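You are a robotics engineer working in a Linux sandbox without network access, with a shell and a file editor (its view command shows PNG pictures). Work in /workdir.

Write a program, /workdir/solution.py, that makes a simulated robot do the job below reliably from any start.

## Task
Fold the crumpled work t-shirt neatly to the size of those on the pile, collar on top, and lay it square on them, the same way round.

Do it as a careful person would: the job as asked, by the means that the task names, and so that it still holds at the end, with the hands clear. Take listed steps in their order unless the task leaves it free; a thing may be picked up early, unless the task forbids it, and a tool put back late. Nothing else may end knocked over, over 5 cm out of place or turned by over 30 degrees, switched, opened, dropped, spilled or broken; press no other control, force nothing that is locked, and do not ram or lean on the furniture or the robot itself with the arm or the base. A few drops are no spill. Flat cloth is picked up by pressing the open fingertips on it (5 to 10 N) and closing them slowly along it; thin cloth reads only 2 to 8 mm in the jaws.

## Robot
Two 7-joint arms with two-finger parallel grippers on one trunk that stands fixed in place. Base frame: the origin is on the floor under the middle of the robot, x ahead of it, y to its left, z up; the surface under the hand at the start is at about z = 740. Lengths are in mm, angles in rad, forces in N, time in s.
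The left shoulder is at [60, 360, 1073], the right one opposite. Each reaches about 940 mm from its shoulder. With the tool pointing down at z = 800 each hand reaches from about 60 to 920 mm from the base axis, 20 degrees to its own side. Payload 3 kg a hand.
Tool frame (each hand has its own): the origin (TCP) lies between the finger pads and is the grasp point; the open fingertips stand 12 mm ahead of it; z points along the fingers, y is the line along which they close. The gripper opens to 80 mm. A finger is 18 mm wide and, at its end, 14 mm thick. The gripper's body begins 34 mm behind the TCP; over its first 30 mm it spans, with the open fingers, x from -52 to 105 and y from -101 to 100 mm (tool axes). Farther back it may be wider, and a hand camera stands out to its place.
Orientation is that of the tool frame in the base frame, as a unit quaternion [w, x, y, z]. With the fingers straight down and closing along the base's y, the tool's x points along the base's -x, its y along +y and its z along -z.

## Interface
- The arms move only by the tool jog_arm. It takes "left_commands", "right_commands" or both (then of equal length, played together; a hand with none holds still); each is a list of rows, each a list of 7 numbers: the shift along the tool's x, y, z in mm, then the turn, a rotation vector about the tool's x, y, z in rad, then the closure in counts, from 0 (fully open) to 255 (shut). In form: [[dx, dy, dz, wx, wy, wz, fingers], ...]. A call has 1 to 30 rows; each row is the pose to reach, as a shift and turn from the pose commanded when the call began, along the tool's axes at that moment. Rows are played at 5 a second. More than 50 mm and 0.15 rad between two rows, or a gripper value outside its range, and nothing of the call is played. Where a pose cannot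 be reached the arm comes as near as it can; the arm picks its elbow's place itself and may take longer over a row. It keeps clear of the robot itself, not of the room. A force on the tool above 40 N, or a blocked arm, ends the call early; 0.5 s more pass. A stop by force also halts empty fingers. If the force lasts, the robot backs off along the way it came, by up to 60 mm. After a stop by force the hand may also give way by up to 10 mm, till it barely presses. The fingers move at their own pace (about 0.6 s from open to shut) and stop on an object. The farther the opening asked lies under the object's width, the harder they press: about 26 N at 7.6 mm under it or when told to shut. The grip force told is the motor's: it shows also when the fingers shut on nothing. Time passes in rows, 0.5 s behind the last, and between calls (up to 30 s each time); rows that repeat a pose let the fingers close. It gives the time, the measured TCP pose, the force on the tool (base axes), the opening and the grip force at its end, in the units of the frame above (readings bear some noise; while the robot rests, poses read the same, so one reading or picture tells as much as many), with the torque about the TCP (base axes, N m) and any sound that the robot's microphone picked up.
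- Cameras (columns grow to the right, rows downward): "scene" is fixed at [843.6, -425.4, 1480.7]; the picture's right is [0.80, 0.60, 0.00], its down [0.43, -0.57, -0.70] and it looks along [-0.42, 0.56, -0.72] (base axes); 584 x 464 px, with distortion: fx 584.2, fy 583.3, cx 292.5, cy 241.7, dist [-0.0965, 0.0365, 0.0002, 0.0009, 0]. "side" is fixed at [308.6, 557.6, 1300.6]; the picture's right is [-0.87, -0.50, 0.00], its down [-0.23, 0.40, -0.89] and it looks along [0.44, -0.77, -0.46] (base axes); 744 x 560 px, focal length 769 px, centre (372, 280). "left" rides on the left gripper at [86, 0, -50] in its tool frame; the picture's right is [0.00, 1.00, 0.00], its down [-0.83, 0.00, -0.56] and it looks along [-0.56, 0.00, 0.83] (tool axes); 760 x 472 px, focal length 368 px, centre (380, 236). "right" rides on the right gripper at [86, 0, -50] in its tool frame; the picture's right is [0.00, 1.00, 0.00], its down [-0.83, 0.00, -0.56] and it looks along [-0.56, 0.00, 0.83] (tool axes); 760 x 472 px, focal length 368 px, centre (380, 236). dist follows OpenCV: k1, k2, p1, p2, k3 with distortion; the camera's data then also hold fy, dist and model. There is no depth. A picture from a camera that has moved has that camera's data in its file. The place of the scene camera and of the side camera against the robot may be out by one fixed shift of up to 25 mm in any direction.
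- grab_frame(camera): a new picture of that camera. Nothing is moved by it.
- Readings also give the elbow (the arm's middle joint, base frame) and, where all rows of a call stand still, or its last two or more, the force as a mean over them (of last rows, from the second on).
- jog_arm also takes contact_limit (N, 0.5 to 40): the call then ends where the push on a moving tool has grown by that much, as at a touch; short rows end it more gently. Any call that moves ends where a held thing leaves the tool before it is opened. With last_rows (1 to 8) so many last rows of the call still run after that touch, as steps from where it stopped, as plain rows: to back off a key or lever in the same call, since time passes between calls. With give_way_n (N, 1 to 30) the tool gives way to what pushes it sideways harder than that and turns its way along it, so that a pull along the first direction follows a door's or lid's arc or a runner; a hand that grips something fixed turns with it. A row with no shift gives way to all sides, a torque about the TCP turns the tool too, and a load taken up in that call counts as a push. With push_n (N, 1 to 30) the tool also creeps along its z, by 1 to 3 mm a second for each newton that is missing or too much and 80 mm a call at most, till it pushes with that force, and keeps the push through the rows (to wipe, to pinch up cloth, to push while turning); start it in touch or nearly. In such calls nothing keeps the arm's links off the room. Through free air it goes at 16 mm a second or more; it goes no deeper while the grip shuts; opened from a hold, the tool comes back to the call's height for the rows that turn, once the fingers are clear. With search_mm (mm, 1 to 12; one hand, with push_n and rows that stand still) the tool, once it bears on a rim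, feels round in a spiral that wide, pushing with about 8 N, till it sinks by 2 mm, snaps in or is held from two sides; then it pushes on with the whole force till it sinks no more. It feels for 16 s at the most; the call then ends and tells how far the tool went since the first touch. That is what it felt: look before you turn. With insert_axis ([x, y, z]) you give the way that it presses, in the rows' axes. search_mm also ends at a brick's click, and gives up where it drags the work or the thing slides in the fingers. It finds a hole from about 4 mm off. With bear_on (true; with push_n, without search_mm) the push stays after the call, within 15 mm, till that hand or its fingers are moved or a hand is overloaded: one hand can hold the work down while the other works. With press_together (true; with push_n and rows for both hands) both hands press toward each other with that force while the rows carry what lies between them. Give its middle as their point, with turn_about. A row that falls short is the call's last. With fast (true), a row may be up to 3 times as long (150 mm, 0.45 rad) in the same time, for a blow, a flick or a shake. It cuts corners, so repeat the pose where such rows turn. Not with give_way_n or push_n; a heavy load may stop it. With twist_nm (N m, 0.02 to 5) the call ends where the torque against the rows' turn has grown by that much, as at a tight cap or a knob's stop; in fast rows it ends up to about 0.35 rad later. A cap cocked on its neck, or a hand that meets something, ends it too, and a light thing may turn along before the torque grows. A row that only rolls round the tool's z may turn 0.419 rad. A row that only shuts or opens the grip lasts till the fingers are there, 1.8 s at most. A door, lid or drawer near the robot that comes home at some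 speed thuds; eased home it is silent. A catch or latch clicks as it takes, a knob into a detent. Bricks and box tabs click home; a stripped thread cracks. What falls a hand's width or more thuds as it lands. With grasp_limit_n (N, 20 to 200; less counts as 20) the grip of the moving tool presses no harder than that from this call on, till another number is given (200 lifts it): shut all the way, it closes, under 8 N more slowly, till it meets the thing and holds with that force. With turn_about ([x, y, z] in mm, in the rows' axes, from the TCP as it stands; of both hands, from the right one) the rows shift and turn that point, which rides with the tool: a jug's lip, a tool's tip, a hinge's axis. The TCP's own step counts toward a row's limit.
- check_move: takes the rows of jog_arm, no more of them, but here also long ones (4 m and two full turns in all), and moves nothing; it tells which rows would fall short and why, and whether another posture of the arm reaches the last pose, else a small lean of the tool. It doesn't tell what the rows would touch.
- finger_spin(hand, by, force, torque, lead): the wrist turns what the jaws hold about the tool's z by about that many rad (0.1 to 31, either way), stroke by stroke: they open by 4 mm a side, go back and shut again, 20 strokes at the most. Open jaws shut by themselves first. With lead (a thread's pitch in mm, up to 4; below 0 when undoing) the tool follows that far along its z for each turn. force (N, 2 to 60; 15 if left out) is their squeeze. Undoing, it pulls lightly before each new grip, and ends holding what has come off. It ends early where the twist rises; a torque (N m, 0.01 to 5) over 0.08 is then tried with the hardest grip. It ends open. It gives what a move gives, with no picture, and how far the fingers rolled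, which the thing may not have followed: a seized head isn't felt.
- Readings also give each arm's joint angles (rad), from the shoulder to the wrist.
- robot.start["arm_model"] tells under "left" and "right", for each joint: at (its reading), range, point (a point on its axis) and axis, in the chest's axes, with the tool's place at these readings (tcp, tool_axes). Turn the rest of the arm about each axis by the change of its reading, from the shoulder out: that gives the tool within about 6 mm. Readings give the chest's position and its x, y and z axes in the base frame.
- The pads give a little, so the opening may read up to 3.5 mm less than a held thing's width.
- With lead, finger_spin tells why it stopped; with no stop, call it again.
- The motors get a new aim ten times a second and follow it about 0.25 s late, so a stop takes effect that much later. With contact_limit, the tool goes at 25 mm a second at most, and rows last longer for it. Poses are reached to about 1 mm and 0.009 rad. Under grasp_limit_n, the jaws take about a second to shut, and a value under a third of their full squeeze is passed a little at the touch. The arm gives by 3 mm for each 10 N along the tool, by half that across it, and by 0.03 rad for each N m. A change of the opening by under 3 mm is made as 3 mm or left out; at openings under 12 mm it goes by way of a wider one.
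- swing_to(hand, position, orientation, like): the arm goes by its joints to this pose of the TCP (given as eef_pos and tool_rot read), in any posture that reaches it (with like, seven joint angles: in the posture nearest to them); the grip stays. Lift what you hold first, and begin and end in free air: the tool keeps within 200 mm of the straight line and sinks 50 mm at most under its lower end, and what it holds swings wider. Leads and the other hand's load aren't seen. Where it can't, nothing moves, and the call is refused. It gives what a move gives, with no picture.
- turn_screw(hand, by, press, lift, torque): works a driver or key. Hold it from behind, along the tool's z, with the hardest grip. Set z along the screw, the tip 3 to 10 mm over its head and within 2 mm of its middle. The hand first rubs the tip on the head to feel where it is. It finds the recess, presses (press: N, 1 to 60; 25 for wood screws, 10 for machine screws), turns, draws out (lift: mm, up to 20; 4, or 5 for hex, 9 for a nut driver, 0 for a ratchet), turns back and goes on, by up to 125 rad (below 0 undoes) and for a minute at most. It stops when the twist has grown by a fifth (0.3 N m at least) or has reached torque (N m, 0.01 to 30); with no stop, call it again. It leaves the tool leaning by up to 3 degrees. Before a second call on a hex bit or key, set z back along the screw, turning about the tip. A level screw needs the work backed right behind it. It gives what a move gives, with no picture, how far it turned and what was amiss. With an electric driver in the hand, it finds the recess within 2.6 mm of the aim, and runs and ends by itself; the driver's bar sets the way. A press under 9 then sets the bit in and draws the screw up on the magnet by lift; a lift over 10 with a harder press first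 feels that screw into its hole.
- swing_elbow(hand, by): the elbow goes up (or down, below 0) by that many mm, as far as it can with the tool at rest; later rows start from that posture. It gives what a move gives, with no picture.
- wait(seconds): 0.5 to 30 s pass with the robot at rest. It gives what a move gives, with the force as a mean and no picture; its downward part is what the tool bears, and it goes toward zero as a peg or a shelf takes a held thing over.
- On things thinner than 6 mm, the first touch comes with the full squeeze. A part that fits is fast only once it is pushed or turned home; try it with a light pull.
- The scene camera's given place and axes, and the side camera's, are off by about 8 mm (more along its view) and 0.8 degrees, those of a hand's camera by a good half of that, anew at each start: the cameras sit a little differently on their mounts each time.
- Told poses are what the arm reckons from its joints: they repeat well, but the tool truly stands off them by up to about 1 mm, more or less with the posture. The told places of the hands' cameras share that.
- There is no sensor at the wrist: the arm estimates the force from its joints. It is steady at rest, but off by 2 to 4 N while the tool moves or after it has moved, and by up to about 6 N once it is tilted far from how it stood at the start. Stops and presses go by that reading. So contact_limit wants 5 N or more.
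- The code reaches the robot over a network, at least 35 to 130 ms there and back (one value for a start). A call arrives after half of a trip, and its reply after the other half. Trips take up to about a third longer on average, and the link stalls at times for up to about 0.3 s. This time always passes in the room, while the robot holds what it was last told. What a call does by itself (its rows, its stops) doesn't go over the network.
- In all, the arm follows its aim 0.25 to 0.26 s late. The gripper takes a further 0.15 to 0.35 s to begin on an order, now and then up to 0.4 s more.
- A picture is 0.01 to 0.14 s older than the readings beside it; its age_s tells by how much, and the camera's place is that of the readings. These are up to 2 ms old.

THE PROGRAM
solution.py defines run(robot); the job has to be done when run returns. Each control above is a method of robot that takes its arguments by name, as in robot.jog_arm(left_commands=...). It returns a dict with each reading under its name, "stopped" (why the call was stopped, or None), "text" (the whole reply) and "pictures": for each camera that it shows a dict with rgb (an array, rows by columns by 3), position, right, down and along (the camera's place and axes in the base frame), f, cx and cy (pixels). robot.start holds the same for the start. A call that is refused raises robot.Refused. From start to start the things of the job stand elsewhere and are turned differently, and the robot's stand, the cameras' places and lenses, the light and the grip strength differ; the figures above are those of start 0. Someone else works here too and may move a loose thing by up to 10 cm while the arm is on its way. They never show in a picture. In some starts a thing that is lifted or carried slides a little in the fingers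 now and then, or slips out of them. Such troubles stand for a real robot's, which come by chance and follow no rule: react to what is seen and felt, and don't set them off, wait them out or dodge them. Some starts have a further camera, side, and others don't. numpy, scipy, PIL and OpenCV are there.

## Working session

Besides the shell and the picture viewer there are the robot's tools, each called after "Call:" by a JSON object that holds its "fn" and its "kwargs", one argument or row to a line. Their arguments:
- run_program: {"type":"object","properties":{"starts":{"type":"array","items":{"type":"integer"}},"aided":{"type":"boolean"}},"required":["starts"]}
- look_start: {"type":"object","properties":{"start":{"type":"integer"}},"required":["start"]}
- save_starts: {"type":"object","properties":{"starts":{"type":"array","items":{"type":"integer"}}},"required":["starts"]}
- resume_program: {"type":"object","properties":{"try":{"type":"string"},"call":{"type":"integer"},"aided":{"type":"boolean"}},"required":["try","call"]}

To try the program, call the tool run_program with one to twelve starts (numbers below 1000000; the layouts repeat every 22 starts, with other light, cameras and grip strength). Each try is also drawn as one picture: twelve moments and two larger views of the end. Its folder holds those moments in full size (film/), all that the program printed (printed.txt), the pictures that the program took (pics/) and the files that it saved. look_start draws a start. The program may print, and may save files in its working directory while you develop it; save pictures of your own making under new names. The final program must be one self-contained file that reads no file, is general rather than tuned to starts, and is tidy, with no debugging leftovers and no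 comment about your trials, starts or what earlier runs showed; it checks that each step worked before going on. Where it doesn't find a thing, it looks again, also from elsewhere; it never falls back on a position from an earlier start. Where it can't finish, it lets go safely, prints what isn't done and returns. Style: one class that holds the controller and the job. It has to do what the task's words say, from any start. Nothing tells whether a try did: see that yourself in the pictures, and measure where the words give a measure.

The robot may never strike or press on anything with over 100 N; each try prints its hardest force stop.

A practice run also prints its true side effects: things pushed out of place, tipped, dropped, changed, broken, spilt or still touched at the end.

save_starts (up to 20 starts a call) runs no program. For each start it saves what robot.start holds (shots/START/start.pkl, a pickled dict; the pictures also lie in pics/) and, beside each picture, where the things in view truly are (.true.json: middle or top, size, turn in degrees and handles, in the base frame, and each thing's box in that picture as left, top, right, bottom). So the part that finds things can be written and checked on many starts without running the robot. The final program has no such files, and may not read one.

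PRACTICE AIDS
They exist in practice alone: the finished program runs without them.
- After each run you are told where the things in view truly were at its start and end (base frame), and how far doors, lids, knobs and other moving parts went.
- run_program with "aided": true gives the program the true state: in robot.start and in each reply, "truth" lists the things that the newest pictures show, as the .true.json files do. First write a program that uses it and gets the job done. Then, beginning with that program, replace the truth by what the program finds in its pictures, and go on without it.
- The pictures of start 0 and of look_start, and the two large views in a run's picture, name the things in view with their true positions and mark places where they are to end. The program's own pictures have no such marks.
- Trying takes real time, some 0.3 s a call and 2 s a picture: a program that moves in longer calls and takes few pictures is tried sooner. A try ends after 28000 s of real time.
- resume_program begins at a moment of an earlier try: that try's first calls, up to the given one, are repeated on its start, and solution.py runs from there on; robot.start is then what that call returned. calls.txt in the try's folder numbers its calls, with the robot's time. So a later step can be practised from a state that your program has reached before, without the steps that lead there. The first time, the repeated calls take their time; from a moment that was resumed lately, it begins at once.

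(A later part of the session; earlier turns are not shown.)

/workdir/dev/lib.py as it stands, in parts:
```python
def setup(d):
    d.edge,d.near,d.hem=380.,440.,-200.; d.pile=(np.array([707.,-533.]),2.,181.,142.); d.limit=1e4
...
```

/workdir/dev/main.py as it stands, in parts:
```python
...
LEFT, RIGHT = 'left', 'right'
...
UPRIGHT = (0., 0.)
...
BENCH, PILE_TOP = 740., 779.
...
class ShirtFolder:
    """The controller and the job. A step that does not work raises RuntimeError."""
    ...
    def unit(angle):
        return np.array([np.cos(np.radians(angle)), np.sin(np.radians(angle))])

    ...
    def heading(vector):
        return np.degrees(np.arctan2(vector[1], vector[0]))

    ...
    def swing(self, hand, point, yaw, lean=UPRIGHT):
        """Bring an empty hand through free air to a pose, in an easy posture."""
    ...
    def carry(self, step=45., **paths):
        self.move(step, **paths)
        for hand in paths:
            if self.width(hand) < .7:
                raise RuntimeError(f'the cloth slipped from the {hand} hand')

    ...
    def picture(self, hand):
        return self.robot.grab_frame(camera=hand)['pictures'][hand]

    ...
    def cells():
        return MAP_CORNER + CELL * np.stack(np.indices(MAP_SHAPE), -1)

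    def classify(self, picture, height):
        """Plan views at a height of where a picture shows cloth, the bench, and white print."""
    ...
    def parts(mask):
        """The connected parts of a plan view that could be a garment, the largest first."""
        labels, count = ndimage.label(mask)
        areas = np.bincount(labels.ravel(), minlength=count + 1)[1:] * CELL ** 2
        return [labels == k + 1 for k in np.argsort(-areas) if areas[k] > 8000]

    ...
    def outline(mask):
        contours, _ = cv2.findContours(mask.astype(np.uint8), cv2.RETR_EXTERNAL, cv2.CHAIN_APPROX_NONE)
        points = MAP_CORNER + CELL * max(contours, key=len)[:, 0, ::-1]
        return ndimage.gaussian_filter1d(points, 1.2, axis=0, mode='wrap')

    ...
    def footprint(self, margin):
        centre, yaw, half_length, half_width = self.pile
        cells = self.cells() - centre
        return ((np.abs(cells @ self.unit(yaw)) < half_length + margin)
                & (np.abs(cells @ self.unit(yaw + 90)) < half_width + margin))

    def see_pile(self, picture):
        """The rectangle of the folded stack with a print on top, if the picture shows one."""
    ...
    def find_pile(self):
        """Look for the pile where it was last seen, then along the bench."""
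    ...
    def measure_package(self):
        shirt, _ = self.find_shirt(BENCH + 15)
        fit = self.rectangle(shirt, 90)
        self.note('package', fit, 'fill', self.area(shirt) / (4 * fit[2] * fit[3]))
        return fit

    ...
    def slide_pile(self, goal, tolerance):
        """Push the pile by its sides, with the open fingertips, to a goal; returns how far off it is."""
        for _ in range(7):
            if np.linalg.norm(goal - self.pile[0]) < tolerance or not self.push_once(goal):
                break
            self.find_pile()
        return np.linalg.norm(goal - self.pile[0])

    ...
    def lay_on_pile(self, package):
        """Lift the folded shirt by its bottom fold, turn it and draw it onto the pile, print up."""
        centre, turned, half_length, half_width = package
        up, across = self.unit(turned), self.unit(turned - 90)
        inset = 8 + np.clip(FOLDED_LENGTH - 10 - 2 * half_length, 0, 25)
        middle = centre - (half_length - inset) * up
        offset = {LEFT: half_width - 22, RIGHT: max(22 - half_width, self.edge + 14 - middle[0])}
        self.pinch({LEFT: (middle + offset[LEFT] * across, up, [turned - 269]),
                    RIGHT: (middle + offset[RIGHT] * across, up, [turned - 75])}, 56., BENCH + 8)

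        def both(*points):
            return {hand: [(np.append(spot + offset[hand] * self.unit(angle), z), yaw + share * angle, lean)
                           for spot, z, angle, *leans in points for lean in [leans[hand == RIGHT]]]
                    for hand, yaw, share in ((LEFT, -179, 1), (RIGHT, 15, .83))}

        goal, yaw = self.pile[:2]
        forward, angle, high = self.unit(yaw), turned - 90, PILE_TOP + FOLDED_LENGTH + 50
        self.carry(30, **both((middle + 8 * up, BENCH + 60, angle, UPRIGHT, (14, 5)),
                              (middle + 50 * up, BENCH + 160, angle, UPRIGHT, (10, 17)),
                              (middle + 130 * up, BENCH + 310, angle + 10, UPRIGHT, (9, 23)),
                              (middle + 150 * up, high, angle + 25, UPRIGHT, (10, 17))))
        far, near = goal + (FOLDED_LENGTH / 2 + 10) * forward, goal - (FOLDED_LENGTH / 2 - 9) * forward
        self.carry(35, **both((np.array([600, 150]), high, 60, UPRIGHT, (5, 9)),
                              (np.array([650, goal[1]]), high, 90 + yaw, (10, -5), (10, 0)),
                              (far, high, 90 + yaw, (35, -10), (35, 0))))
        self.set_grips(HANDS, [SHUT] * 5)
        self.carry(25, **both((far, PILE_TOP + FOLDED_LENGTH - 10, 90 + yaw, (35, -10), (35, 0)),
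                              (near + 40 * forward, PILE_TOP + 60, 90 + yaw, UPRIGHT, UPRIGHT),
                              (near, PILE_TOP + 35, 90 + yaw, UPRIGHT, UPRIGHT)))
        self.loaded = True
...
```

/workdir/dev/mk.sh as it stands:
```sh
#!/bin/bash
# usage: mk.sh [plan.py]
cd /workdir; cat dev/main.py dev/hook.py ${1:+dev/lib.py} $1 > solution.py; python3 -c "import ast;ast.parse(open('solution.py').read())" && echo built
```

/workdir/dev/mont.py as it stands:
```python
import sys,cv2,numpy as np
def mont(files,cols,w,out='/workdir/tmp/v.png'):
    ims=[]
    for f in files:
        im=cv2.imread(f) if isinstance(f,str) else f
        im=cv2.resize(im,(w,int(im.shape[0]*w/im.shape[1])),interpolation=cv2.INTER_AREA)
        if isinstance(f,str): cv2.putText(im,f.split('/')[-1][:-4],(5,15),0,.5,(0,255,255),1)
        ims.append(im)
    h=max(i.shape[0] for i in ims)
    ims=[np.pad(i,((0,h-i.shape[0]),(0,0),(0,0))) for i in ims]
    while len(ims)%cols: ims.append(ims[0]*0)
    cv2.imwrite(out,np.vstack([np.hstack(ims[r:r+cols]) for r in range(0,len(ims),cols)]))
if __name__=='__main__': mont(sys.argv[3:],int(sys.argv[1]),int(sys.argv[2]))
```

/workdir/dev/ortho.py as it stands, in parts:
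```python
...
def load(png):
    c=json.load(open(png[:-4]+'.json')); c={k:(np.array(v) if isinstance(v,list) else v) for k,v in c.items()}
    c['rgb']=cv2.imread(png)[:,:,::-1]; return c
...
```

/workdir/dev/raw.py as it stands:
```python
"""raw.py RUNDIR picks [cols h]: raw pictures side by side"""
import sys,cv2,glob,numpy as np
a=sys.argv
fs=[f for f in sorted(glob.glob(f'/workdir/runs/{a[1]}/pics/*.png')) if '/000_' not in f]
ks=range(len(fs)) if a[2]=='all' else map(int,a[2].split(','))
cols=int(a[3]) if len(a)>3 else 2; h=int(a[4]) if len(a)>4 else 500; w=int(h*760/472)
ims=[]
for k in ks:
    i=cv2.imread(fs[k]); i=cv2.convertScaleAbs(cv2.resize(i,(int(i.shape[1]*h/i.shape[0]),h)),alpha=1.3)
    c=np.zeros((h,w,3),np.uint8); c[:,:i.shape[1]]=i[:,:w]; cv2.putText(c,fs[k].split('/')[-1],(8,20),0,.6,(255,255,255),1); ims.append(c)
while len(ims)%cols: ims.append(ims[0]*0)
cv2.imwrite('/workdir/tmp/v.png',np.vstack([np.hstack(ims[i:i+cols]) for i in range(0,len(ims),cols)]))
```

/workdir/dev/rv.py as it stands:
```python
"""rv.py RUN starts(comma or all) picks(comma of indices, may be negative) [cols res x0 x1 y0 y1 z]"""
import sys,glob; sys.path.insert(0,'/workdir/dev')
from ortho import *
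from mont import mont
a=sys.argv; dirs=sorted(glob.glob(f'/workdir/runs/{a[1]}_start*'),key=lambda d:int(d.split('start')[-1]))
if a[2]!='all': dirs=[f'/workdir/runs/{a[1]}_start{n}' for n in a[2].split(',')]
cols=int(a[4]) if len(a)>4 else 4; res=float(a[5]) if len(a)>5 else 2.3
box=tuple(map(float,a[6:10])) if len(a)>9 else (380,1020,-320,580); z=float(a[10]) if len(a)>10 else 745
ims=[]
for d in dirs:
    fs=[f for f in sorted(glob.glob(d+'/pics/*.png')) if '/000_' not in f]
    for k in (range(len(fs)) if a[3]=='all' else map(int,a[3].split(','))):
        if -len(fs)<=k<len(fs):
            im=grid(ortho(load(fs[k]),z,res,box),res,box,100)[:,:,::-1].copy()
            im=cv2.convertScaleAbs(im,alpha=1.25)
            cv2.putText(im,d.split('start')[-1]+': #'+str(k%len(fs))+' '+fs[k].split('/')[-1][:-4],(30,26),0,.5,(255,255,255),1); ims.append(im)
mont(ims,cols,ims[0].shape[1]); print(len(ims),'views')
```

```bash
cd /workdir && python3 - <<'EOF'
s=open('dev/main.py').read()
s=s.replace("up, [turned - 269]),","up, [turned - 269], -10),").replace("up, [turned - 75])}, 56., BENCH + 8)","up, [turned - 70], 20)}, 56., BENCH + 8)")
s=s.replace("((LEFT, -179, 1), (RIGHT, 15, .83))","((LEFT, -179, 1), (RIGHT, 20, .78))")
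a=s.index("        self.carry(30, **both((middle + 8 * up"); b=s.index("        far, near = goal +")
s=s[:a]+'''        self.carry(30, **both((middle + 8 * up, BENCH + 60, angle, (-8, 0), (19, 8)),
                              (middle + 40 * up, BENCH + 160, angle, (-5, 0), (17, 17)),
                              (middle + 100 * up, BENCH + 310, angle + 10, UPRIGHT, (14, 23)),
                              (middle + 120 * up, high, angle + 25, UPRIGHT, (12, 20))))
'''+s[b:]
open('dev/main.py','w').write(s)
EOF
cat > dev/p5.py <<'EOF'
def plan(d):
    setup(d); d.home=(np.array([704.,-535]),2.); d.pile=(np.array([692.,-94]),6.,178.,139.)
    d.lay_on_pile(d.measure_package())
    d.find_pile()
    d.swing(RIGHT,[690,250,960],-60,(0,-25)); d.picture(RIGHT)
    d.slide_pile(d.home[0], 15)
    d.swing(RIGHT,[716,-200,960],-90,(0,-25)); d.picture(RIGHT)
EOF
dev/mk.sh dev/p5.py; grep grab runs/058_start18/calls.txt | tail -3
```

```text
built
135 300.0 s grab_frame
141 310.8 s grab_frame
144 317.1 s grab_frame
```

Call:
{"fn": "resume_program", "kwargs": {
  "try": "058_start18",
  "call": 144,
  "aided": true
}}

```text
start 18: the program ran to its end; ended at 367 s after 20 calls; force stops 0; side effects: work pile was pushed out of place; picture: runs/060_start18/film.png
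truly, at the start (base frame, mm): blue work t-shirt middle [530.0, -9.0, 752.0], its own corners (two of the hem, then the upper outer ends) [[483.0, -266.0, 741.0], [630.0, -139.0, 742.0], [595.0, 147.0, 744.0], [510.0, -218.0, 741.0]], the middle of its top edge [632.0, 127.0, 742.0], 33% lying open; folded work t-shirt middle [716.0, -528.0, 769.0], turned -87.0 degrees
truly, at the end (base frame, mm): blue work t-shirt middle [662.0, -108.0, 793.0], its own corners (two of the hem, then the upper outer ends) [[767.0, 18.0, 786.0], [794.0, -182.0, 785.0], [749.0, -175.0, 805.0], [725.0, -107.0, 799.0]], the middle of its top edge [847.0, -75.0, 781.0], 31% lying open; folded work t-shirt middle [705.0, -86.0, 769.0], turned -85.0 degrees; folded work t-shirt middle [710.0, -82.0, 749.0], turned -87.0 degrees
ok 366 190
```

```bash
cd /workdir && cut -c1-260 runs/060_start18/log.txt | tail -70; python3 dev/raw.py 060_start18 all 3 400
```

```text
318   T 1 [[627 428 765] [512 372 795] [529 344 745] [545 302 748]] neck [582 456 742] open 0.28 top 800 box [[708 131 746] [687 460 748] [439 448 752] [424 143 765]]
318 package [[577 298] 90 172 143] fill 0.92
328   . pinch l:[700 143 766] F[-1, 0, 2] w56.4 r:[453 142 766] F[0, -1, 0] w55.7 
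330   . pinch l:[699 143 760] F[0, 1, 1] w56.4 r:[454 142 762] F[-2, -2, 4] w55.7 
333   . pinch l:[699 143 759] F[-3, 2, 8] w5.0 r:[455 144 761] F[-1, -1, 7] w6.2 
337   . lay_on_pile l:[684 314 1189] F[1, -1, -2] w4.8 r:[470 211 1188] F[1, -2, -4] w6.0 
342   . lay_on_pile l:[870 46 1191] F[1, -3, 0] w4.8 r:[897 -192 1192] F[0, -1, -2] w5.8 
344   . lay_on_pile l:[870 46 1191] F[2, -2, -2] w4.8 r:[896 -192 1192] F[-1, -1, -2] w5.8 
349   . lay_on_pile l:[510 5.6 813] F[2, 0, 1] w4.6 r:[535 -233 814] F[1, -1, 2] w6.0 
355   . let_go l:[510 5.9 813] F[1, -1, 1] w34.6 r:[534 -234 813] F[0, 0, 0] w34.8 
356   . let_go l:[509 5.9 903] F[0, -1, 0] w34.6 r:[534 -234 902] F[0, 0, -1] w34.8 
362   T 2 [[767 18 786] [794 -182 785] [749 -175 805] [725 -107 799]] neck [847 -75 781] open 0.31 top 822 box [[841 -230 776] [834 24 796] [494 15 800] [521 -263 803]]
362 pile [[681 -102] 6.5 185 163]
364   T 3 [[767 18 786] [794 -182 785] [749 -175 805] [725 -107 799]] neck [847 -75 781] open 0.31 top 822 box [[841 -230 776] [834 24 796] [494 15 800] [521 -263 803]]
364   P {centre:[705 -86 769] size:[286 372 20] yaw:-85 tilt:0 foot_top_z:[760 779]}
364   P {centre:[710 -82 749] size:[286 372 20] yaw:-87 tilt:0 foot_top_z:[736 762]}
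366   T 4 [[767 18 786] [794 -182 785] [749 -175 805] [725 -107 799]] neck [847 -75 781] open 0.31 top 822 box [[841 -230 776] [834 24 796] [494 15 800] [521 -263 803]]
366   P {centre:[705 -86 769] size:[286 372 20] yaw:-85 tilt:0 foot_top_z:[760 779]}
366   P {centre:[710 -82 749] size:[286 372 20] yaw:-87 tilt:0 foot_top_z:[736 762]}
```

View /workdir/tmp/v.png

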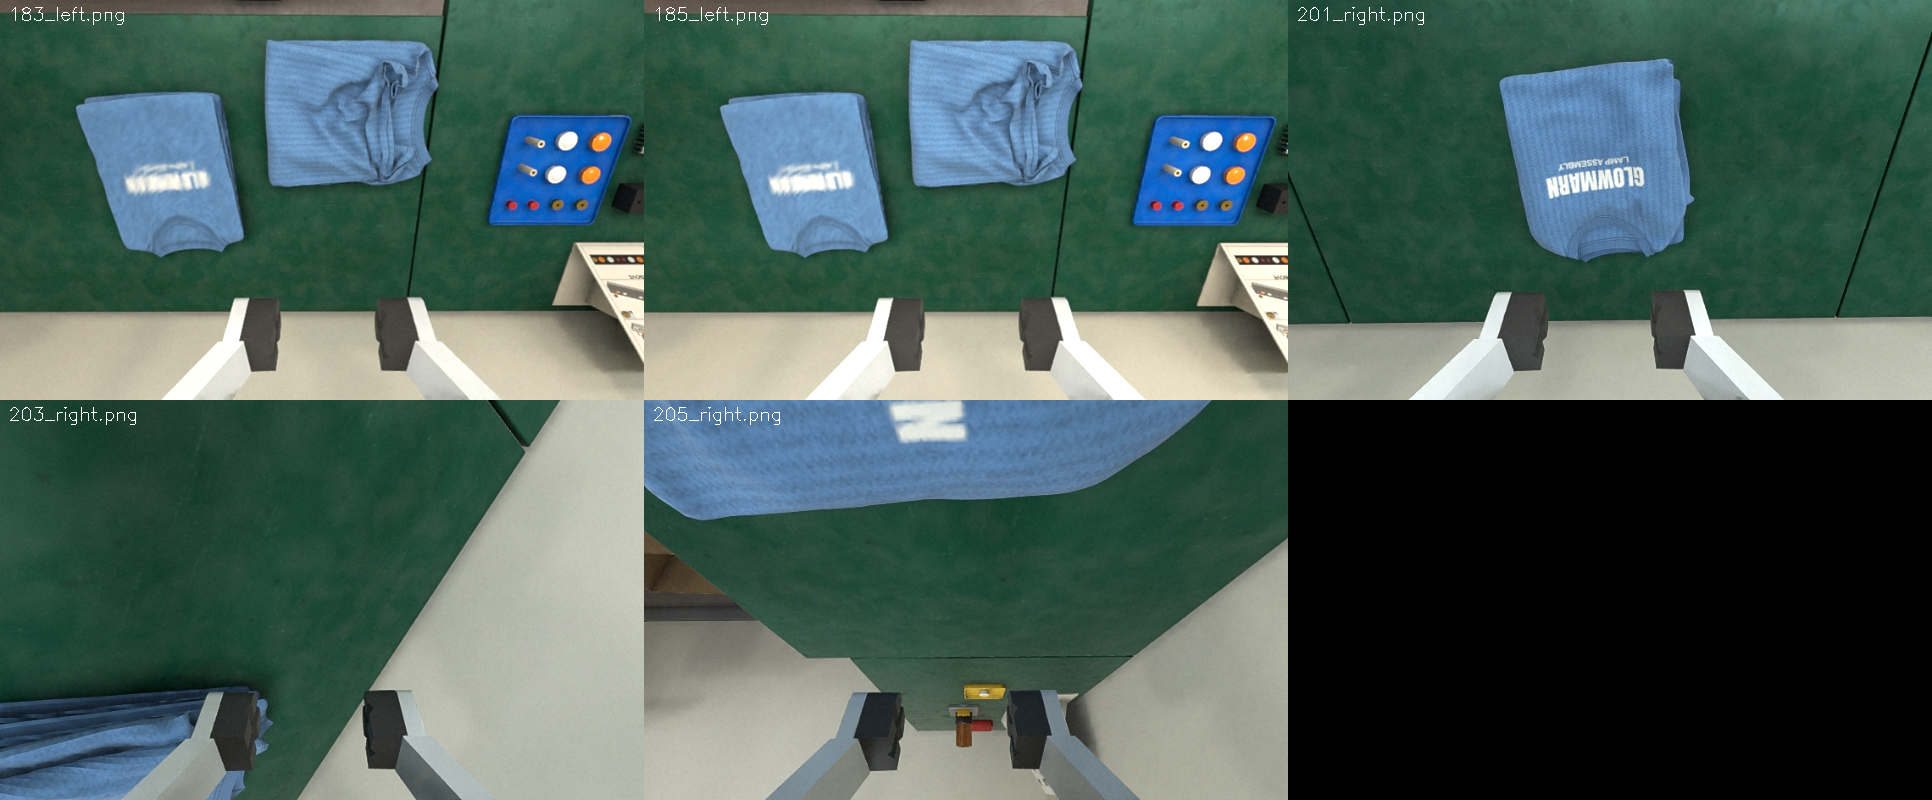

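```bash
cd /workdir && python3 dev/rv.py 060 18 1,2 2 0.7 440 940 -340 160 785
```

```text
2 views
```

View /workdir/tmp/v.png

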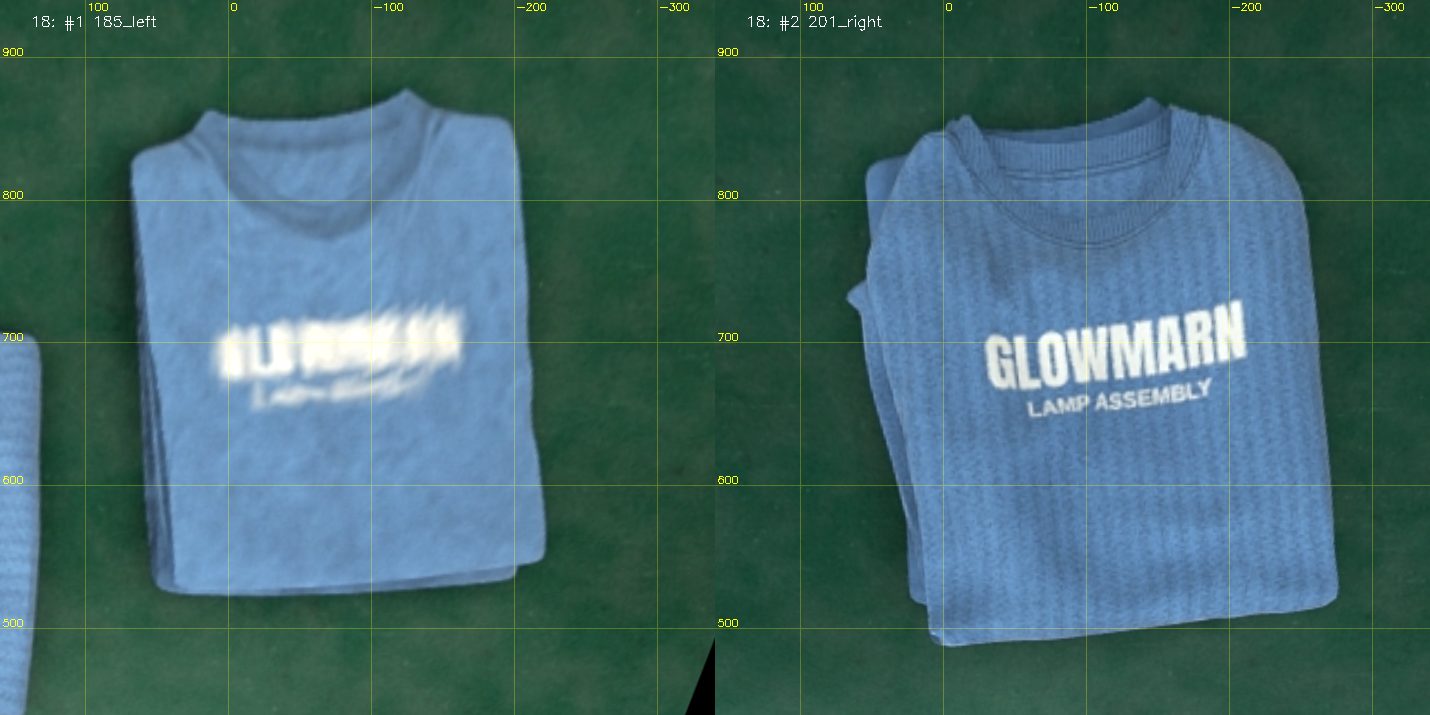

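View /workdir/runs/060_start18/film.png

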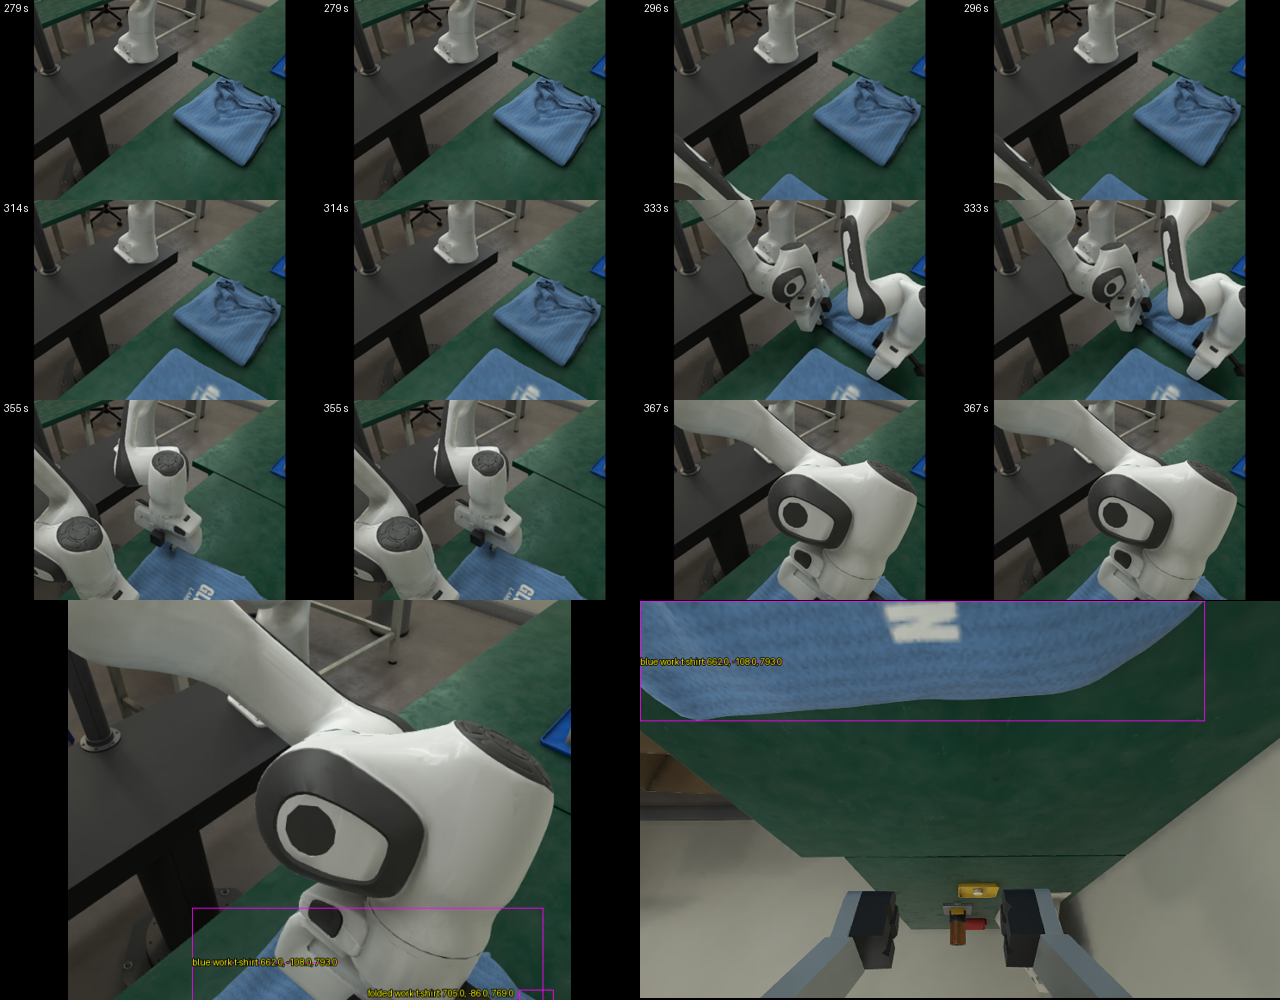

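```bash
cd /workdir && ls shots | tr '\n' ' '; cat > dev/t5.py <<'EOF'
import sys,glob,json; sys.path.insert(0,'/workdir/dev')
import numpy as np, main as M
from ortho import load
d=M.ShirtFolder.__new__(M.ShirtFolder); d.loaded=False
R=[]
for n in range(24):
    T={}
    for f in glob.glob(f'/workdir/shots/{n}/**/*.true.json',recursive=True):
        for x in json.load(open(f))['things']:
            if 'folded' in x['name']: T[round(x['centre'][2])]=x
    if 769 not in T: print(n,'no truth',list(T)); continue
    run='044' if n<12 else '045'
    f=[f for f in sorted(glob.glob(f'/workdir/runs/{run}_start{n}/pics/*right.png')) if '/000_' not in f][0]
    p=load(f); fit=d.see_pile(p); t=T[769]; yaw=t['yaw']+90; A=np.array([d.unit(yaw),d.unit(yaw+90)]); c=np.array(t['centre'][:2])
    cloth,_,white=d.classify(p,779.); d.pile=fit; w=d.cells()[white&d.footprint(-20)]
    m=w.mean(0); ev,V=np.linalg.eigh(np.cov((w-m).T)); a=(d.heading(V[:,0])+90)%180-90
    pts=d.outline([q for q in d.parts(cloth) if (q&d.footprint(0)).any()][0]); loc=(pts-c)@A.T
    row=[*(A@(fit[0]-c)),fit[1]-yaw,*(A@(m-c)),a-yaw,*loc.min(0),*loc.max(0),len(w)*4]; R.append(row)
    print(n,np.round(row,1),'low',np.round(A@(np.array(T[749]['centre'][:2])-c)) if 749 in T else '',T[749]['yaw']-t['yaw'] if 749 in T else '',t['size'])
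np.set_printoptions(suppress=True,linewidth=200); print(np.round(np.mean(R,0),1)); print(np.round(np.std(R,0),1))
EOF
sed -i 's/^R=\[\]/R=[]; np.set_printoptions(suppress=True,linewidth=200)/' dev/t5.py; python3 dev/t5.py
```

```text
0 1 10 100 1000 11 12 13 14 15 16 17 18 19 2 20 21 22 23 24 3 4 45 5 6 7 8 9 0 [  -6.6   -7.4    1.    -1.7   -4.9    0.2 -190.3 -149.6  179.2  138.6 5228. ] low   [286.0, 372.0, 20.0]
1 no truth []
2 [ -14.7   -4.     0.   -13.8   -3.8    1.  -195.9 -146.   166.6  138.  5956. ] low [ 6. -8.] -2.0 [286.0, 372.0, 20.0]
3 [ -13.     4.     1.   -11.8    4.6    0.7 -196.5 -137.9  172.5  150.1 6544. ] low [ 6. -7.] -2.0 [286.0, 372.0, 20.0]
4 [ -16.4   -7.3    0.5  -16.1   -3.6    0.  -193.2 -147.7  161.9  135.  6484. ] low [ 6. -9.] -2.0 [286.0, 372.0, 20.0]
5 [  -7.6   -3.8    1.    -9.4   -3.3    0.4 -187.  -143.6  174.3  140.  7044. ] low [ 5. -6.] -2.0 [286.0, 372.0, 20.0]
6 [  -7.5  -11.8    0.5   -7.2   -9.6    0.6 -194.6 -156.9  180.4  135.3 7968. ] low [ 6. -8.] -2.0 [286.0, 372.0, 20.0]
7 [ -15.5   -2.3    0.   -20.5   -2.5    0.5 -195.  -144.6  164.1  139.9 6748. ] low [  6. -15.] -2.0 [286.0, 372.0, 20.0]
8 [ -20.4   -4.    -1.   -20.4   -3.4   -0.2 -200.9 -148.8  157.6  136.9 6520. ] low [ 5. -8.] -2.0 [286.0, 372.0, 20.0]
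9 [ -12.7   -5.6    0.5  -13.    -2.4    0.1 -192.1 -148.6  167.9  139.2 5892. ] low [  4. -14.] -3.0 [286.0, 372.0, 20.0]
10 no truth []
11 [ -11.2   -2.2   -2.   -14.9   -3.3    0.1 -192.4 -149.6  165.5  137.3 6308. ] low [  5. -15.] -3.0 [286.0, 372.0, 20.0]
12 no truth []
13 [  -3.9   -2.3   -0.5  -10.7   -1.4   -0.2 -185.6 -147.2  176.5  140.4 8516. ] low [ 5. -3.] -2.0 [286.0, 372.0, 20.0]
14 [ -14.8   -1.2    1.    -9.9    1.9    0.8 -192.2 -138.5  165.1  140.2 5528. ] low   [286.0, 372.0, 20.0]
15 [ -17.9   -2.5    0.   -14.4   -0.    -0.2 -199.1 -145.   163.2  140.  5772. ] low [ 5. -1.] -3.0 [286.0, 372.0, 20.0]
16 [ -19.2   -0.4   -0.5  -17.4    1.3   -0.2 -196.9 -142.2  157.   139.5 5044. ] low [  6. -14.] -3.0 [286.0, 372.0, 20.0]
17 no truth []
18 [ -14.7   -6.3    0.5  -15.4   -6.1    1.  -192.8 -145.4  164.5  134.9 6052. ] low   [286.0, 372.0, 20.0]
19 [ -14.9   -1.2    0.5  -15.7    0.3    0.5 -193.3 -141.9  164.7  141.5 6452. ] low [5. 1.] -2.0 [286.0, 372.0, 20.0]
20 [  -9.4   -4.6   -0.5  -12.2   -2.2   -0.6 -191.  -147.4  170.9  136.1 9392. ] low [ 5. -3.] -3.0 [286.0, 372.0, 20.0]
21 [ -19.9   -2.3    0.   -19.5    0.4    0.  -199.7 -143.7  160.   139.  7364. ] low [  5. -10.] -3.0 [286.0, 372.0, 20.0]
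22 no truth []
23 [  -3.3    1.2    0.5   -3.8    1.4   -0.  -182.9 -137.9  177.4  142.3 5936. ] low [ 5. -1.] -2.0 [286.0, 372.0, 20.0]
[ -12.8   -3.4    0.1  -13.    -1.9    0.2 -193.2 -145.4  167.9  139.2 6565.7]
[   5.1    3.4    0.8    5.     3.2    0.5    4.5    4.5    7.     3.3 1077.1]
```

```bash
cd /workdir && for r in 044 045; do for d in $(ls -d runs/${r}_start* | sort -V); do echo "== $d"; grep -E 'TROUBLE|missed|left the tool|swing refused' $d/log.txt | cut -c1-170; done; done
```

```text
== runs/044_start0
== runs/044_start1
== runs/044_start2
== runs/044_start3
== runs/044_start4
== runs/044_start5
== runs/044_start6
== runs/044_start7
== runs/044_start8
== runs/044_start9
== runs/044_start10
== runs/044_start11
== runs/045_start12
107 missed [left]
124 TROUBLE the cloth slipped from the left hand
171 TROUBLE the lowest point of the shirt was not found
294 missed [left]
427 missed [left]
== runs/045_start13
157 TROUBLE the collar does not show on the flat shirt
191 TROUBLE the lowest point of the shirt was not found
273 missed [left]
286 missed [left]
300 missed [left]
303 TROUBLE the left hand did not catch the cloth
348 TROUBLE the lowest point of the shirt was not found
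== runs/045_start14
70 TROUBLE a move was stopped: stopped in row 4 (left hand): the force on the tool passed its limit at 40 N (the readings are from after the stop); the commanded pose is 
124 TROUBLE the lowest point of the shirt was not found
150   . pinch l:[746 232 766] F[1, 1, 3] w24.0 r:[400 -540 1150] F[0, 0, 1] w79.6 stopped in row 1 (left hand): the held thing left the tool; the commanded pose is now th
166 TROUBLE the lowest point of the shirt was not found
207 TROUBLE the lowest point of the shirt was not found
== runs/045_start15
222 missed [left]
230 missed [left]
237 missed [left]
241 TROUBLE the left hand did not catch the cloth
398 TROUBLE the collar does not show on the flat shirt
== runs/045_start16
120 missed [left]
167 TROUBLE the collar does not show on the flat shirt
327 missed [left]
== runs/045_start17
108 missed [left]
161 TROUBLE the shirt does not lie flat
320 TROUBLE the shirt has not the shape that was expected
422 TROUBLE the collar does not show on the spread shirt
== runs/045_start18
219 missed [left]
226 missed [left]
254 swing refused right [465 -175 877] 10 [4.92 0.87]
257 TROUBLE the right hand did not reach [ 465. -175.  877.]
364 TROUBLE the collar does not show on the spread shirt
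== runs/045_start19
115 missed [left]
132 TROUBLE the cloth slipped from the left hand
249 TROUBLE the collar does not show on the spread shirt
398 TROUBLE the shirt does not lie flat
== runs/045_start20
114 TROUBLE the cloth slipped from the left hand
160 TROUBLE the lowest point of the shirt was not found
279 missed [left]
== runs/045_start21
112 missed [left]
161 TROUBLE the collar does not show on the flat shirt
181   . hang_and_trail l:[557 357 1126] F[1, 0, 1] w0.0 r:[400 -540 1150] F[0, 0, -3] w80.0 stopped in row 11 (left hand): the held thing left the tool; the commanded pos
181 TROUBLE a move was stopped: stopped in row 11 (left hand): the held thing left the tool; the commanded pose is now the measured one
== runs/045_start22
295 missed [left]
297 TROUBLE a move was stopped: stopped in row 1 (left hand): the force on the tool passed its limit at 40 N (the readings are from after the stop); the commanded pose is
401 TROUBLE the collar does not show on the spread shirt
== runs/045_start23
45   . untangle l:[571 401 1251] F[0, -1, 0] w6.7 r:[528 181 861] F[1, 1, -1] w0.0 stopped in row 3 (right hand): the held thing left the tool; the commanded pose is now 
45 TROUBLE a move was stopped: stopped in row 3 (right hand): the held thing left the tool; the commanded pose is now the measured one
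151 TROUBLE the collar does not show on the spread shirt
356 missed [left]
```

```bash
cd /workdir && cat dev/mock.py; grep -v '^[0-9]*   [TP] ' runs/045_start18/log.txt | cut -c1-190 | head -100
```

```text
import sys,glob,os,pickle; sys.path.insert(0,'/workdir/dev')
import numpy as np
from ortho import load
from scipy.spatial.transform import Rotation as Ro
src=open('/workdir/solution.py').read(); G={}; exec(src,G); SF=G['ShirtFolder']
def shifted(f,dx=0,dy=0,mirror=None):
    p=load('/workdir/'+f); p['position']=p['position']+[dx,dy,0]
    if mirror:
        M=np.array([-1,1,1.]); p['position']=p['position']*M+[mirror,0,0]
        for k in ('right','down','along'): p[k]=p[k]*M
    return p
class Mock:
    class Refused(Exception): pass
    def __init__(s,dx):
        s.start=pickle.load(open('/workdir/shots/1/start.pkl','rb')); s.r=dict(s.start); s.n={}; s.dx=dx; s.r['text']=''; s.r['stopped']=None
    def ok(s,h,q,Q):
        z=Q[:,2]; a=q-210*z-G['SHOULDER'][h]; al=a@z; return np.hypot(al,np.linalg.norm(a-al*z)-88)<712
    def set(s,h,p,R):
        x,y,z,w=Ro.from_matrix(R).as_quat(); s.r[h+'_eef_pos']=list(p); s.r[h+'_tool_rot']=[w,x,y,z]
    def jog_arm(s,**k):
        s.r=dict(s.r); s.r['text']=''
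        for h in ('left','right'):
            if h+'_commands' in k:
                w,x,y,z=s.r[h+'_tool_rot']; R=Ro.from_quat([x,y,z,w]).as_matrix(); p=np.array(s.r[h+'_eef_pos'])
                rows=np.array(k[h+'_commands']); import json; json.dumps(k); bad=0
                for r in rows:
                    q,Q=p+R@r[:3],R@Ro.from_rotvec(r[3:6]).as_matrix()
                    G['ARM_LENGTH']+=7; bad+=not s.ok(h,q,Q); G['ARM_LENGTH']-=7
                if bad: s.r['text']+=f'{h} short in {bad} rows\n'
                r6=np.vstack([np.zeros(6),rows[:,:6]]); assert np.linalg.norm(np.diff(r6[:,:3],axis=0),axis=1).max()<=50
                RR=Ro.from_rotvec(r6[:,3:]); assert (RR[:-1].inv()*RR[1:]).magnitude().max()<=.15
                s.set(h,q,Q); s.r[h+'_grip_width']=round(max(3,80*(1-r[6]/255)))
        s.r['clock']+=len(rows)*.2+.6
        return s.r
    def swing_to(s,hand,position,orientation,like):
        s.r=dict(s.r); s.r[hand+'_eef_pos']=position; s.r[hand+'_tool_rot']=orientation; s.r['clock']+=2.5; return s.r
    def grab_frame(s,camera):
        f=sys._getframe(1); names=[]
        while f: names.append(f.f_code.co_name); f=f.f_back
        D=s.dx
        for key,make in [('slide_pile',None),('find_pile',None),('take_tail',lambda n:shifted('runs/009_start1/pics/019_right.png',D) if camera=='right' else shifted('runs/010_start1/pics/035_left.png',D,60)),
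            ('untangle',lambda n:shifted('shots/1/pics/000_left.png',D)),('take_side',lambda n:shifted('runs/044_start4/pics/050_left.png')),
            ('turn_face_down',lambda n:shifted('runs/035_start1/pics/091_right.png',min(D,20),70) if n==0 else shifted('runs/036_start1/pics/112_right.png',D+10,80)),
            ('fold_hem',lambda n:shifted('runs/042_start1/pics/134_right.png',D+10,90+D/2)),('measure_package',lambda n:shifted('runs/038_start1/pics/143_right.png',D+10,160))]:
            if key in names:
                n=s.n.get(key,0); s.n[key]=n+1
                if make is None:
                    p=shifted('runs/043_start14/pics/012_right.png'); d=sys._getframe(1).f_locals['s']
                    if d.pile is not None: p['position']=p['position']+np.append(d.pile[0]-[808,-526],0)
                else:
                    p=make(n)
                    if key=='measure_package': p['rgb']=p['rgb'].copy(); p['rgb'][:,:190]=p['rgb'][200,560]
                return {'pictures':{camera:p}}
os.chdir('/workdir/tmp'); G['run'](Mock(float(sys.argv[1])))
5 pile [[702 -535] 3.5 179 140]
5 edge 380 near 440 hem -200
11 neck [7 None]
11 heap 1 [516 257]
16   . pinch l:[516 259 764] F[-1, 0, 2] w49.9 r:[400 -540 1150] F[-1, 1, 0] w79.9 
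17   . pinch l:[516 259 760] F[0, 0, 4] w49.9 r:[400 -540 1150] F[-1, 1, 0] w79.9 
24   . pinch l:[517 258 760] F[1, 0, 7] w7.9 r:[400 -540 1150] F[-1, 0, -1] w79.9 
29   . hang_and_trail l:[573 -30 1537] F[3, -3, -3] w7.2 r:[400 -540 1150] F[-1, 1, -2] w79.9 
30   . hang_and_trail l:[573 -29 1537] F[3, -3, -3] w7.2 r:[400 -540 1150] F[-1, 1, -2] w79.9 
34   . hang_and_trail l:[570 399 1248] F[2, -3, 0] w7.0 r:[400 -540 1150] F[0, -1, 0] w79.9 
37 tail right [574 237] [578 249]
41   . pinch l:[569 399 1248] F[2, -3, -1] w7.0 r:[577 248 759] F[-1, -1, 0] w35.8 
42   . pinch l:[569 399 1248] F[2, -3, -1] w7.0 r:[578 250 754] F[-2, -6, 7] w35.5 
45   . pinch l:[569 399 1248] F[2, -3, -2] w7.0 r:[579 250 754] F[1, -3, 7] w3.4 
46   . untangle l:[570 399 1248] F[1, -3, -2] w7.0 r:[577 249 869] F[-1, -2, -2] w3.1 
48   . untangle l:[570 399 1248] F[1, -2, 0] w79.9 r:[578 249 869] F[-1, -2, -2] w3.1 
55   . hang_and_trail l:[400 540 1150] F[0, -1, 0] w79.9 r:[572 188 1540] F[-2, -4, -3] w2.9 
56   . hang_and_trail l:[400 540 1150] F[0, -1, 0] w79.9 r:[572 188 1540] F[-1, -5, -2] w2.9 
60   . hang_and_trail l:[400 540 1150] F[-2, -2, 0] w79.9 r:[568 -239 1250] F[0, -1, -1] w2.9 
62 tail left [644 250] [641 239]
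65   . pinch l:[641 239 761] F[-1, -1, 1] w35.8 r:[569 -239 1250] F[-1, -1, -3] w2.9 
66   . pinch l:[641 239 756] F[0, 1, 5] w35.8 r:[569 -239 1250] F[-1, -1, -3] w2.9 
69   . pinch l:[641 239 756] F[0, 0, 7] w2.4 r:[569 -239 1250] F[-1, -1, -3] w2.9 
72   . lay_diagonal l:[642 410 1277] F[3, -2, -1] w2.4 r:[641 -200 1280] F[-2, -1, -2] w2.9 
74   . stretch l:[642 409 1277] F[2, -2, -1] w2.4 r:[640 -200 1280] F[-2, -1, -2] w2.9 
75   . stretch l:[642 439 1276] F[2, -3, -2] w2.4 r:[641 -200 1280] F[-2, 0, -1] w2.9 
76   . stretch l:[642 440 1276] F[2, -4, -1] w2.4 r:[641 -200 1280] F[-2, 0, -1] w2.9 
76 pull 639 1.2
78   . stretch l:[642 469 1276] F[2, -3, -1] w2.4 r:[640 -200 1280] F[-2, 0, -2] w2.9 
79   . stretch l:[642 469 1276] F[2, -2, -1] w2.4 r:[641 -200 1280] F[-2, 0, -2] w2.9 
79 pull 669 0.75
80   . stretch l:[642 499 1277] F[0, -3, 0] w2.4 r:[641 -200 1280] F[-1, 0, -2] w2.9 
81   . stretch l:[642 499 1276] F[0, -2, 0] w2.4 r:[641 -199 1280] F[-2, 0, -2] w2.9 
81 pull 699 0.8
82   . stretch l:[643 529 1276] F[1, -4, 1] w2.4 r:[640 -200 1280] F[-2, 0, -2] w2.9 
84   . stretch l:[643 529 1276] F[1, -4, 1] w2.4 r:[641 -200 1280] F[-2, 0, -2] w2.9 
84 pull 728 1.35
85   . stretch l:[642 559 1276] F[2, -4, 0] w2.4 r:[641 -199 1280] F[-1, 0, -2] w2.9 
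86   . stretch l:[642 559 1277] F[2, -4, 0] w2.4 r:[641 -199 1280] F[-1, 0, -2] w2.9 
86 pull 759 1.55
88   . lay_diagonal l:[900 560 1271] F[2, -4, 0] w2.4 r:[899 -201 1272] F[-4, -1, 0] w2.9 
93   . lay_diagonal l:[438 560 775] F[2, -1, 0] w2.4 r:[440 -199 775] F[1, 1, -1] w2.6 
94   . let_go l:[438 560 775] F[1, -1, 1] w34.3 r:[440 -200 775] F[1, 0, -1] w2.6 
95   . let_go l:[439 560 864] F[0, 1, 0] w34.3 r:[440 -200 775] F[0, 0, -1] w2.6 
96   . let_go l:[439 561 864] F[1, -1, 1] w79.9 r:[440 -200 775] F[0, 0, 0] w2.6 
100 neck [2.97 [[856 356] [750 466]]]
100 shoulder 100 [866 257]
104   . pinch l:[864 258 760] F[0, -1, 0] w40.1 r:[440 -200 775] F[0, 1, -2] w2.6 
106   . pinch l:[866 257 756] F[-3, -1, 6] w40.1 r:[440 -200 776] F[0, 1, -2] w2.6 
113   . pinch l:[866 257 756] F[-1, -2, 7] w2.4 r:[440 -200 776] F[1, 1, -2] w2.6 
117   . lift_by_side l:[643 375 1368] F[2, -2, -2] w2.4 r:[643 -182 1383] F[-1, -1, -2] w2.6 
119   . stretch l:[642 376 1368] F[2, -2, -2] w2.4 r:[643 -182 1383] F[-1, -1, -2] w2.6 
120   . stretch l:[643 395 1369] F[1, -4, 0] w2.4 r:[643 -182 1383] F[-1, -1, -2] w2.6 
121   . stretch l:[642 396 1368] F[1, -4, 1] w2.4 r:[643 -182 1383] F[-1, -1, -2] w2.6 
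121 pull 577 0.9
122   . stretch l:[642 415 1368] F[1, -4, -1] w2.4 r:[643 -182 1383] F[-1, -1, -2] w2.6 
123   . stretch l:[642 415 1368] F[1, -4, -1] w2.4 r:[643 -182 1383] F[-1, 0, -2] w2.6 
123 pull 598 0.85
124   . stretch l:[642 436 1369] F[1, -4, -1] w2.4 r:[643 -182 1383] F[-1, -1, -2] w2.6 
125   . stretch l:[642 435 1369] F[1, -4, -1] w2.4 r:[643 -182 1383] F[-1, -1, -2] w2.6 
125 pull 616 1.1
126   . stretch l:[643 455 1368] F[1, -4, -2] w2.4 r:[643 -181 1383] F[0, 0, -2] w2.6 
127   . stretch l:[642 455 1368] F[1, -4, -2] w2.4 r:[643 -181 1383] F[-1, 0, -2] w2.6 
127 pull 637 1.05
130   . lay_by_side l:[938 455 1292] F[3, -5, 0] w2.4 r:[939 -183 1308] F[-2, -1, -1] w2.9 
135   . lay_by_side l:[442 455 774] F[2, -2, -2] w2.4 r:[369 -182 776] F[1, 1, -1] w2.6 
138   . lay_by_side l:[482 454 773] F[0, 0, 1] w2.2 r:[517 -181 772] F[-1, 0, 0] w2.6 
140   . let_go l:[482 454 773] F[-1, 1, 1] w34.3 r:[517 -181 772] F[0, -1, 0] w34.8 
141   . let_go l:[482 454 863] F[-1, 1, 0] w34.3 r:[517 -181 861] F[-1, -1, -1] w34.8 
142   . let_go l:[481 454 863] F[0, 1, 1] w79.9 r:[517 -181 862] F[1, 0, 0] w79.9 
148 neck [3.62 [[662 502] [526 495]]]
148 marks [587 498] 2.88 [790 456] [945 364] [816 -158] area 257416
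148 white 5056
155   . pinch l:[783 442 760] F[1, 1, 0] w39.8 r:[801 -142 761] F[-1, 0, 0] w40.1 
156   . pinch l:[783 442 755] F[-3, 0, 6] w39.8 r:[801 -141 755] F[-3, -3, 8] w39.8 
163   . pinch l:[784 442 756] F[0, -1, 6] w2.9 r:[802 -140 755] F[-3, 3, 7] w3.4 
167   . lift_by_side l:[640 425 1366] F[1, -3, -1] w2.6 r:[639 -179 1380] F[-1, 0, -2] w3.1 
170   . lay_by_side l:[940 428 1291] F[3, -4, -2] w2.6 r:[939 -182 1306] F[-2, -1, 0] w3.1 
175   . lay_by_side l:[408 428 774] F[2, -3, 1] w2.6 r:[371 -184 774] F[1, 1, -1] w3.1 
178   . lay_by_side l:[481 427 773] F[-1, -1, 1] w2.6 r:[517 -181 772] F[-1, 1, -1] w3.1 
180   . let_go l:[481 427 773] F[-1, 1, 1] w34.6 r:[517 -181 772] F[-1, 0, 0] w34.3 
180   . let_go l:[482 428 863] F[-2, 0, -1] w34.6 r:[517 -181 862] F[-1, 0, -2] w34.3 
182   . let_go l:[481 428 864] F[0, 0, 0] w79.9 r:[517 -182 862] F[-1, 0, 0] w79.9 
188 neck [1.11 [[660 473] [512 466]]]
188 marks [585 469] 2.75 [784 416] [919 326] [815 -208] area 263580
188 white 0
188 flat [-145 -147 -149 -145 -141] [273 323 243 241 235] [334 -143] [230 -677]
192   . pinch l:[892 323 760] F[0, -2, 1] w40.1 r:[400 -540 1150] F[0, -1, -1] w79.9 
193   . pinch l:[894 323 757] F[-4, -3, 6] w40.1 r:[400 -540 1150] F[0, -1, -1] w79.9 
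200   . pinch l:[895 322 757] F[-2, -3, 6] w4.1 r:[400 -540 1150] F[0, -1, 0] w79.9 
203   . fold_sleeve l:[754 284 767] F[-1, 2, 3] w4.1 r:[400 -540 1150] F[-2, -1, -1] w79.9 
205   . let_go l:[754 284 766] F[-2, 2, 1] w33.8 r:[400 -540 1150] F[-1, -1, -1] w79.9 
206   . let_go l:[754 284 856] F[-1, 0, -1] w34.1 r:[400 -540 1150] F[0, -1, -1] w79.9 
207   . let_go l:[754 285 855] F[-1, 0, 0] w79.9 r:[400 -540 1150] F[-1, -1, -1] w79.9 
214   . pinch l:[777 403 759] F[0, -1, 0] w40.1 r:[800 -192 761] F[0, -1, 1] w40.1 
215   . pinch l:[778 404 754] F[-1, -2, 8] w40.1 r:[800 -192 755] F[-3, -1, 5] w39.8 
216   . pinch l:[778 403 754] F[-1, -1, 1] w24.0 r:[801 -190 755] F[0, 0, 1] w20.9 stopped in row 1 (left hand): the force on the tool passed its limit at 40 N (the readings are from after t
219   . pinch l:[778 403 754] F[-5, -3, 7] w0.0 r:[802 -190 755] F[-1, -1, 7] w2.9 
219 missed [left]
220   . pinch l:[778 403 754] F[0, -1, -2] w40.1 r:[802 -190 755] F[-2, -1, 8] w2.9 
```

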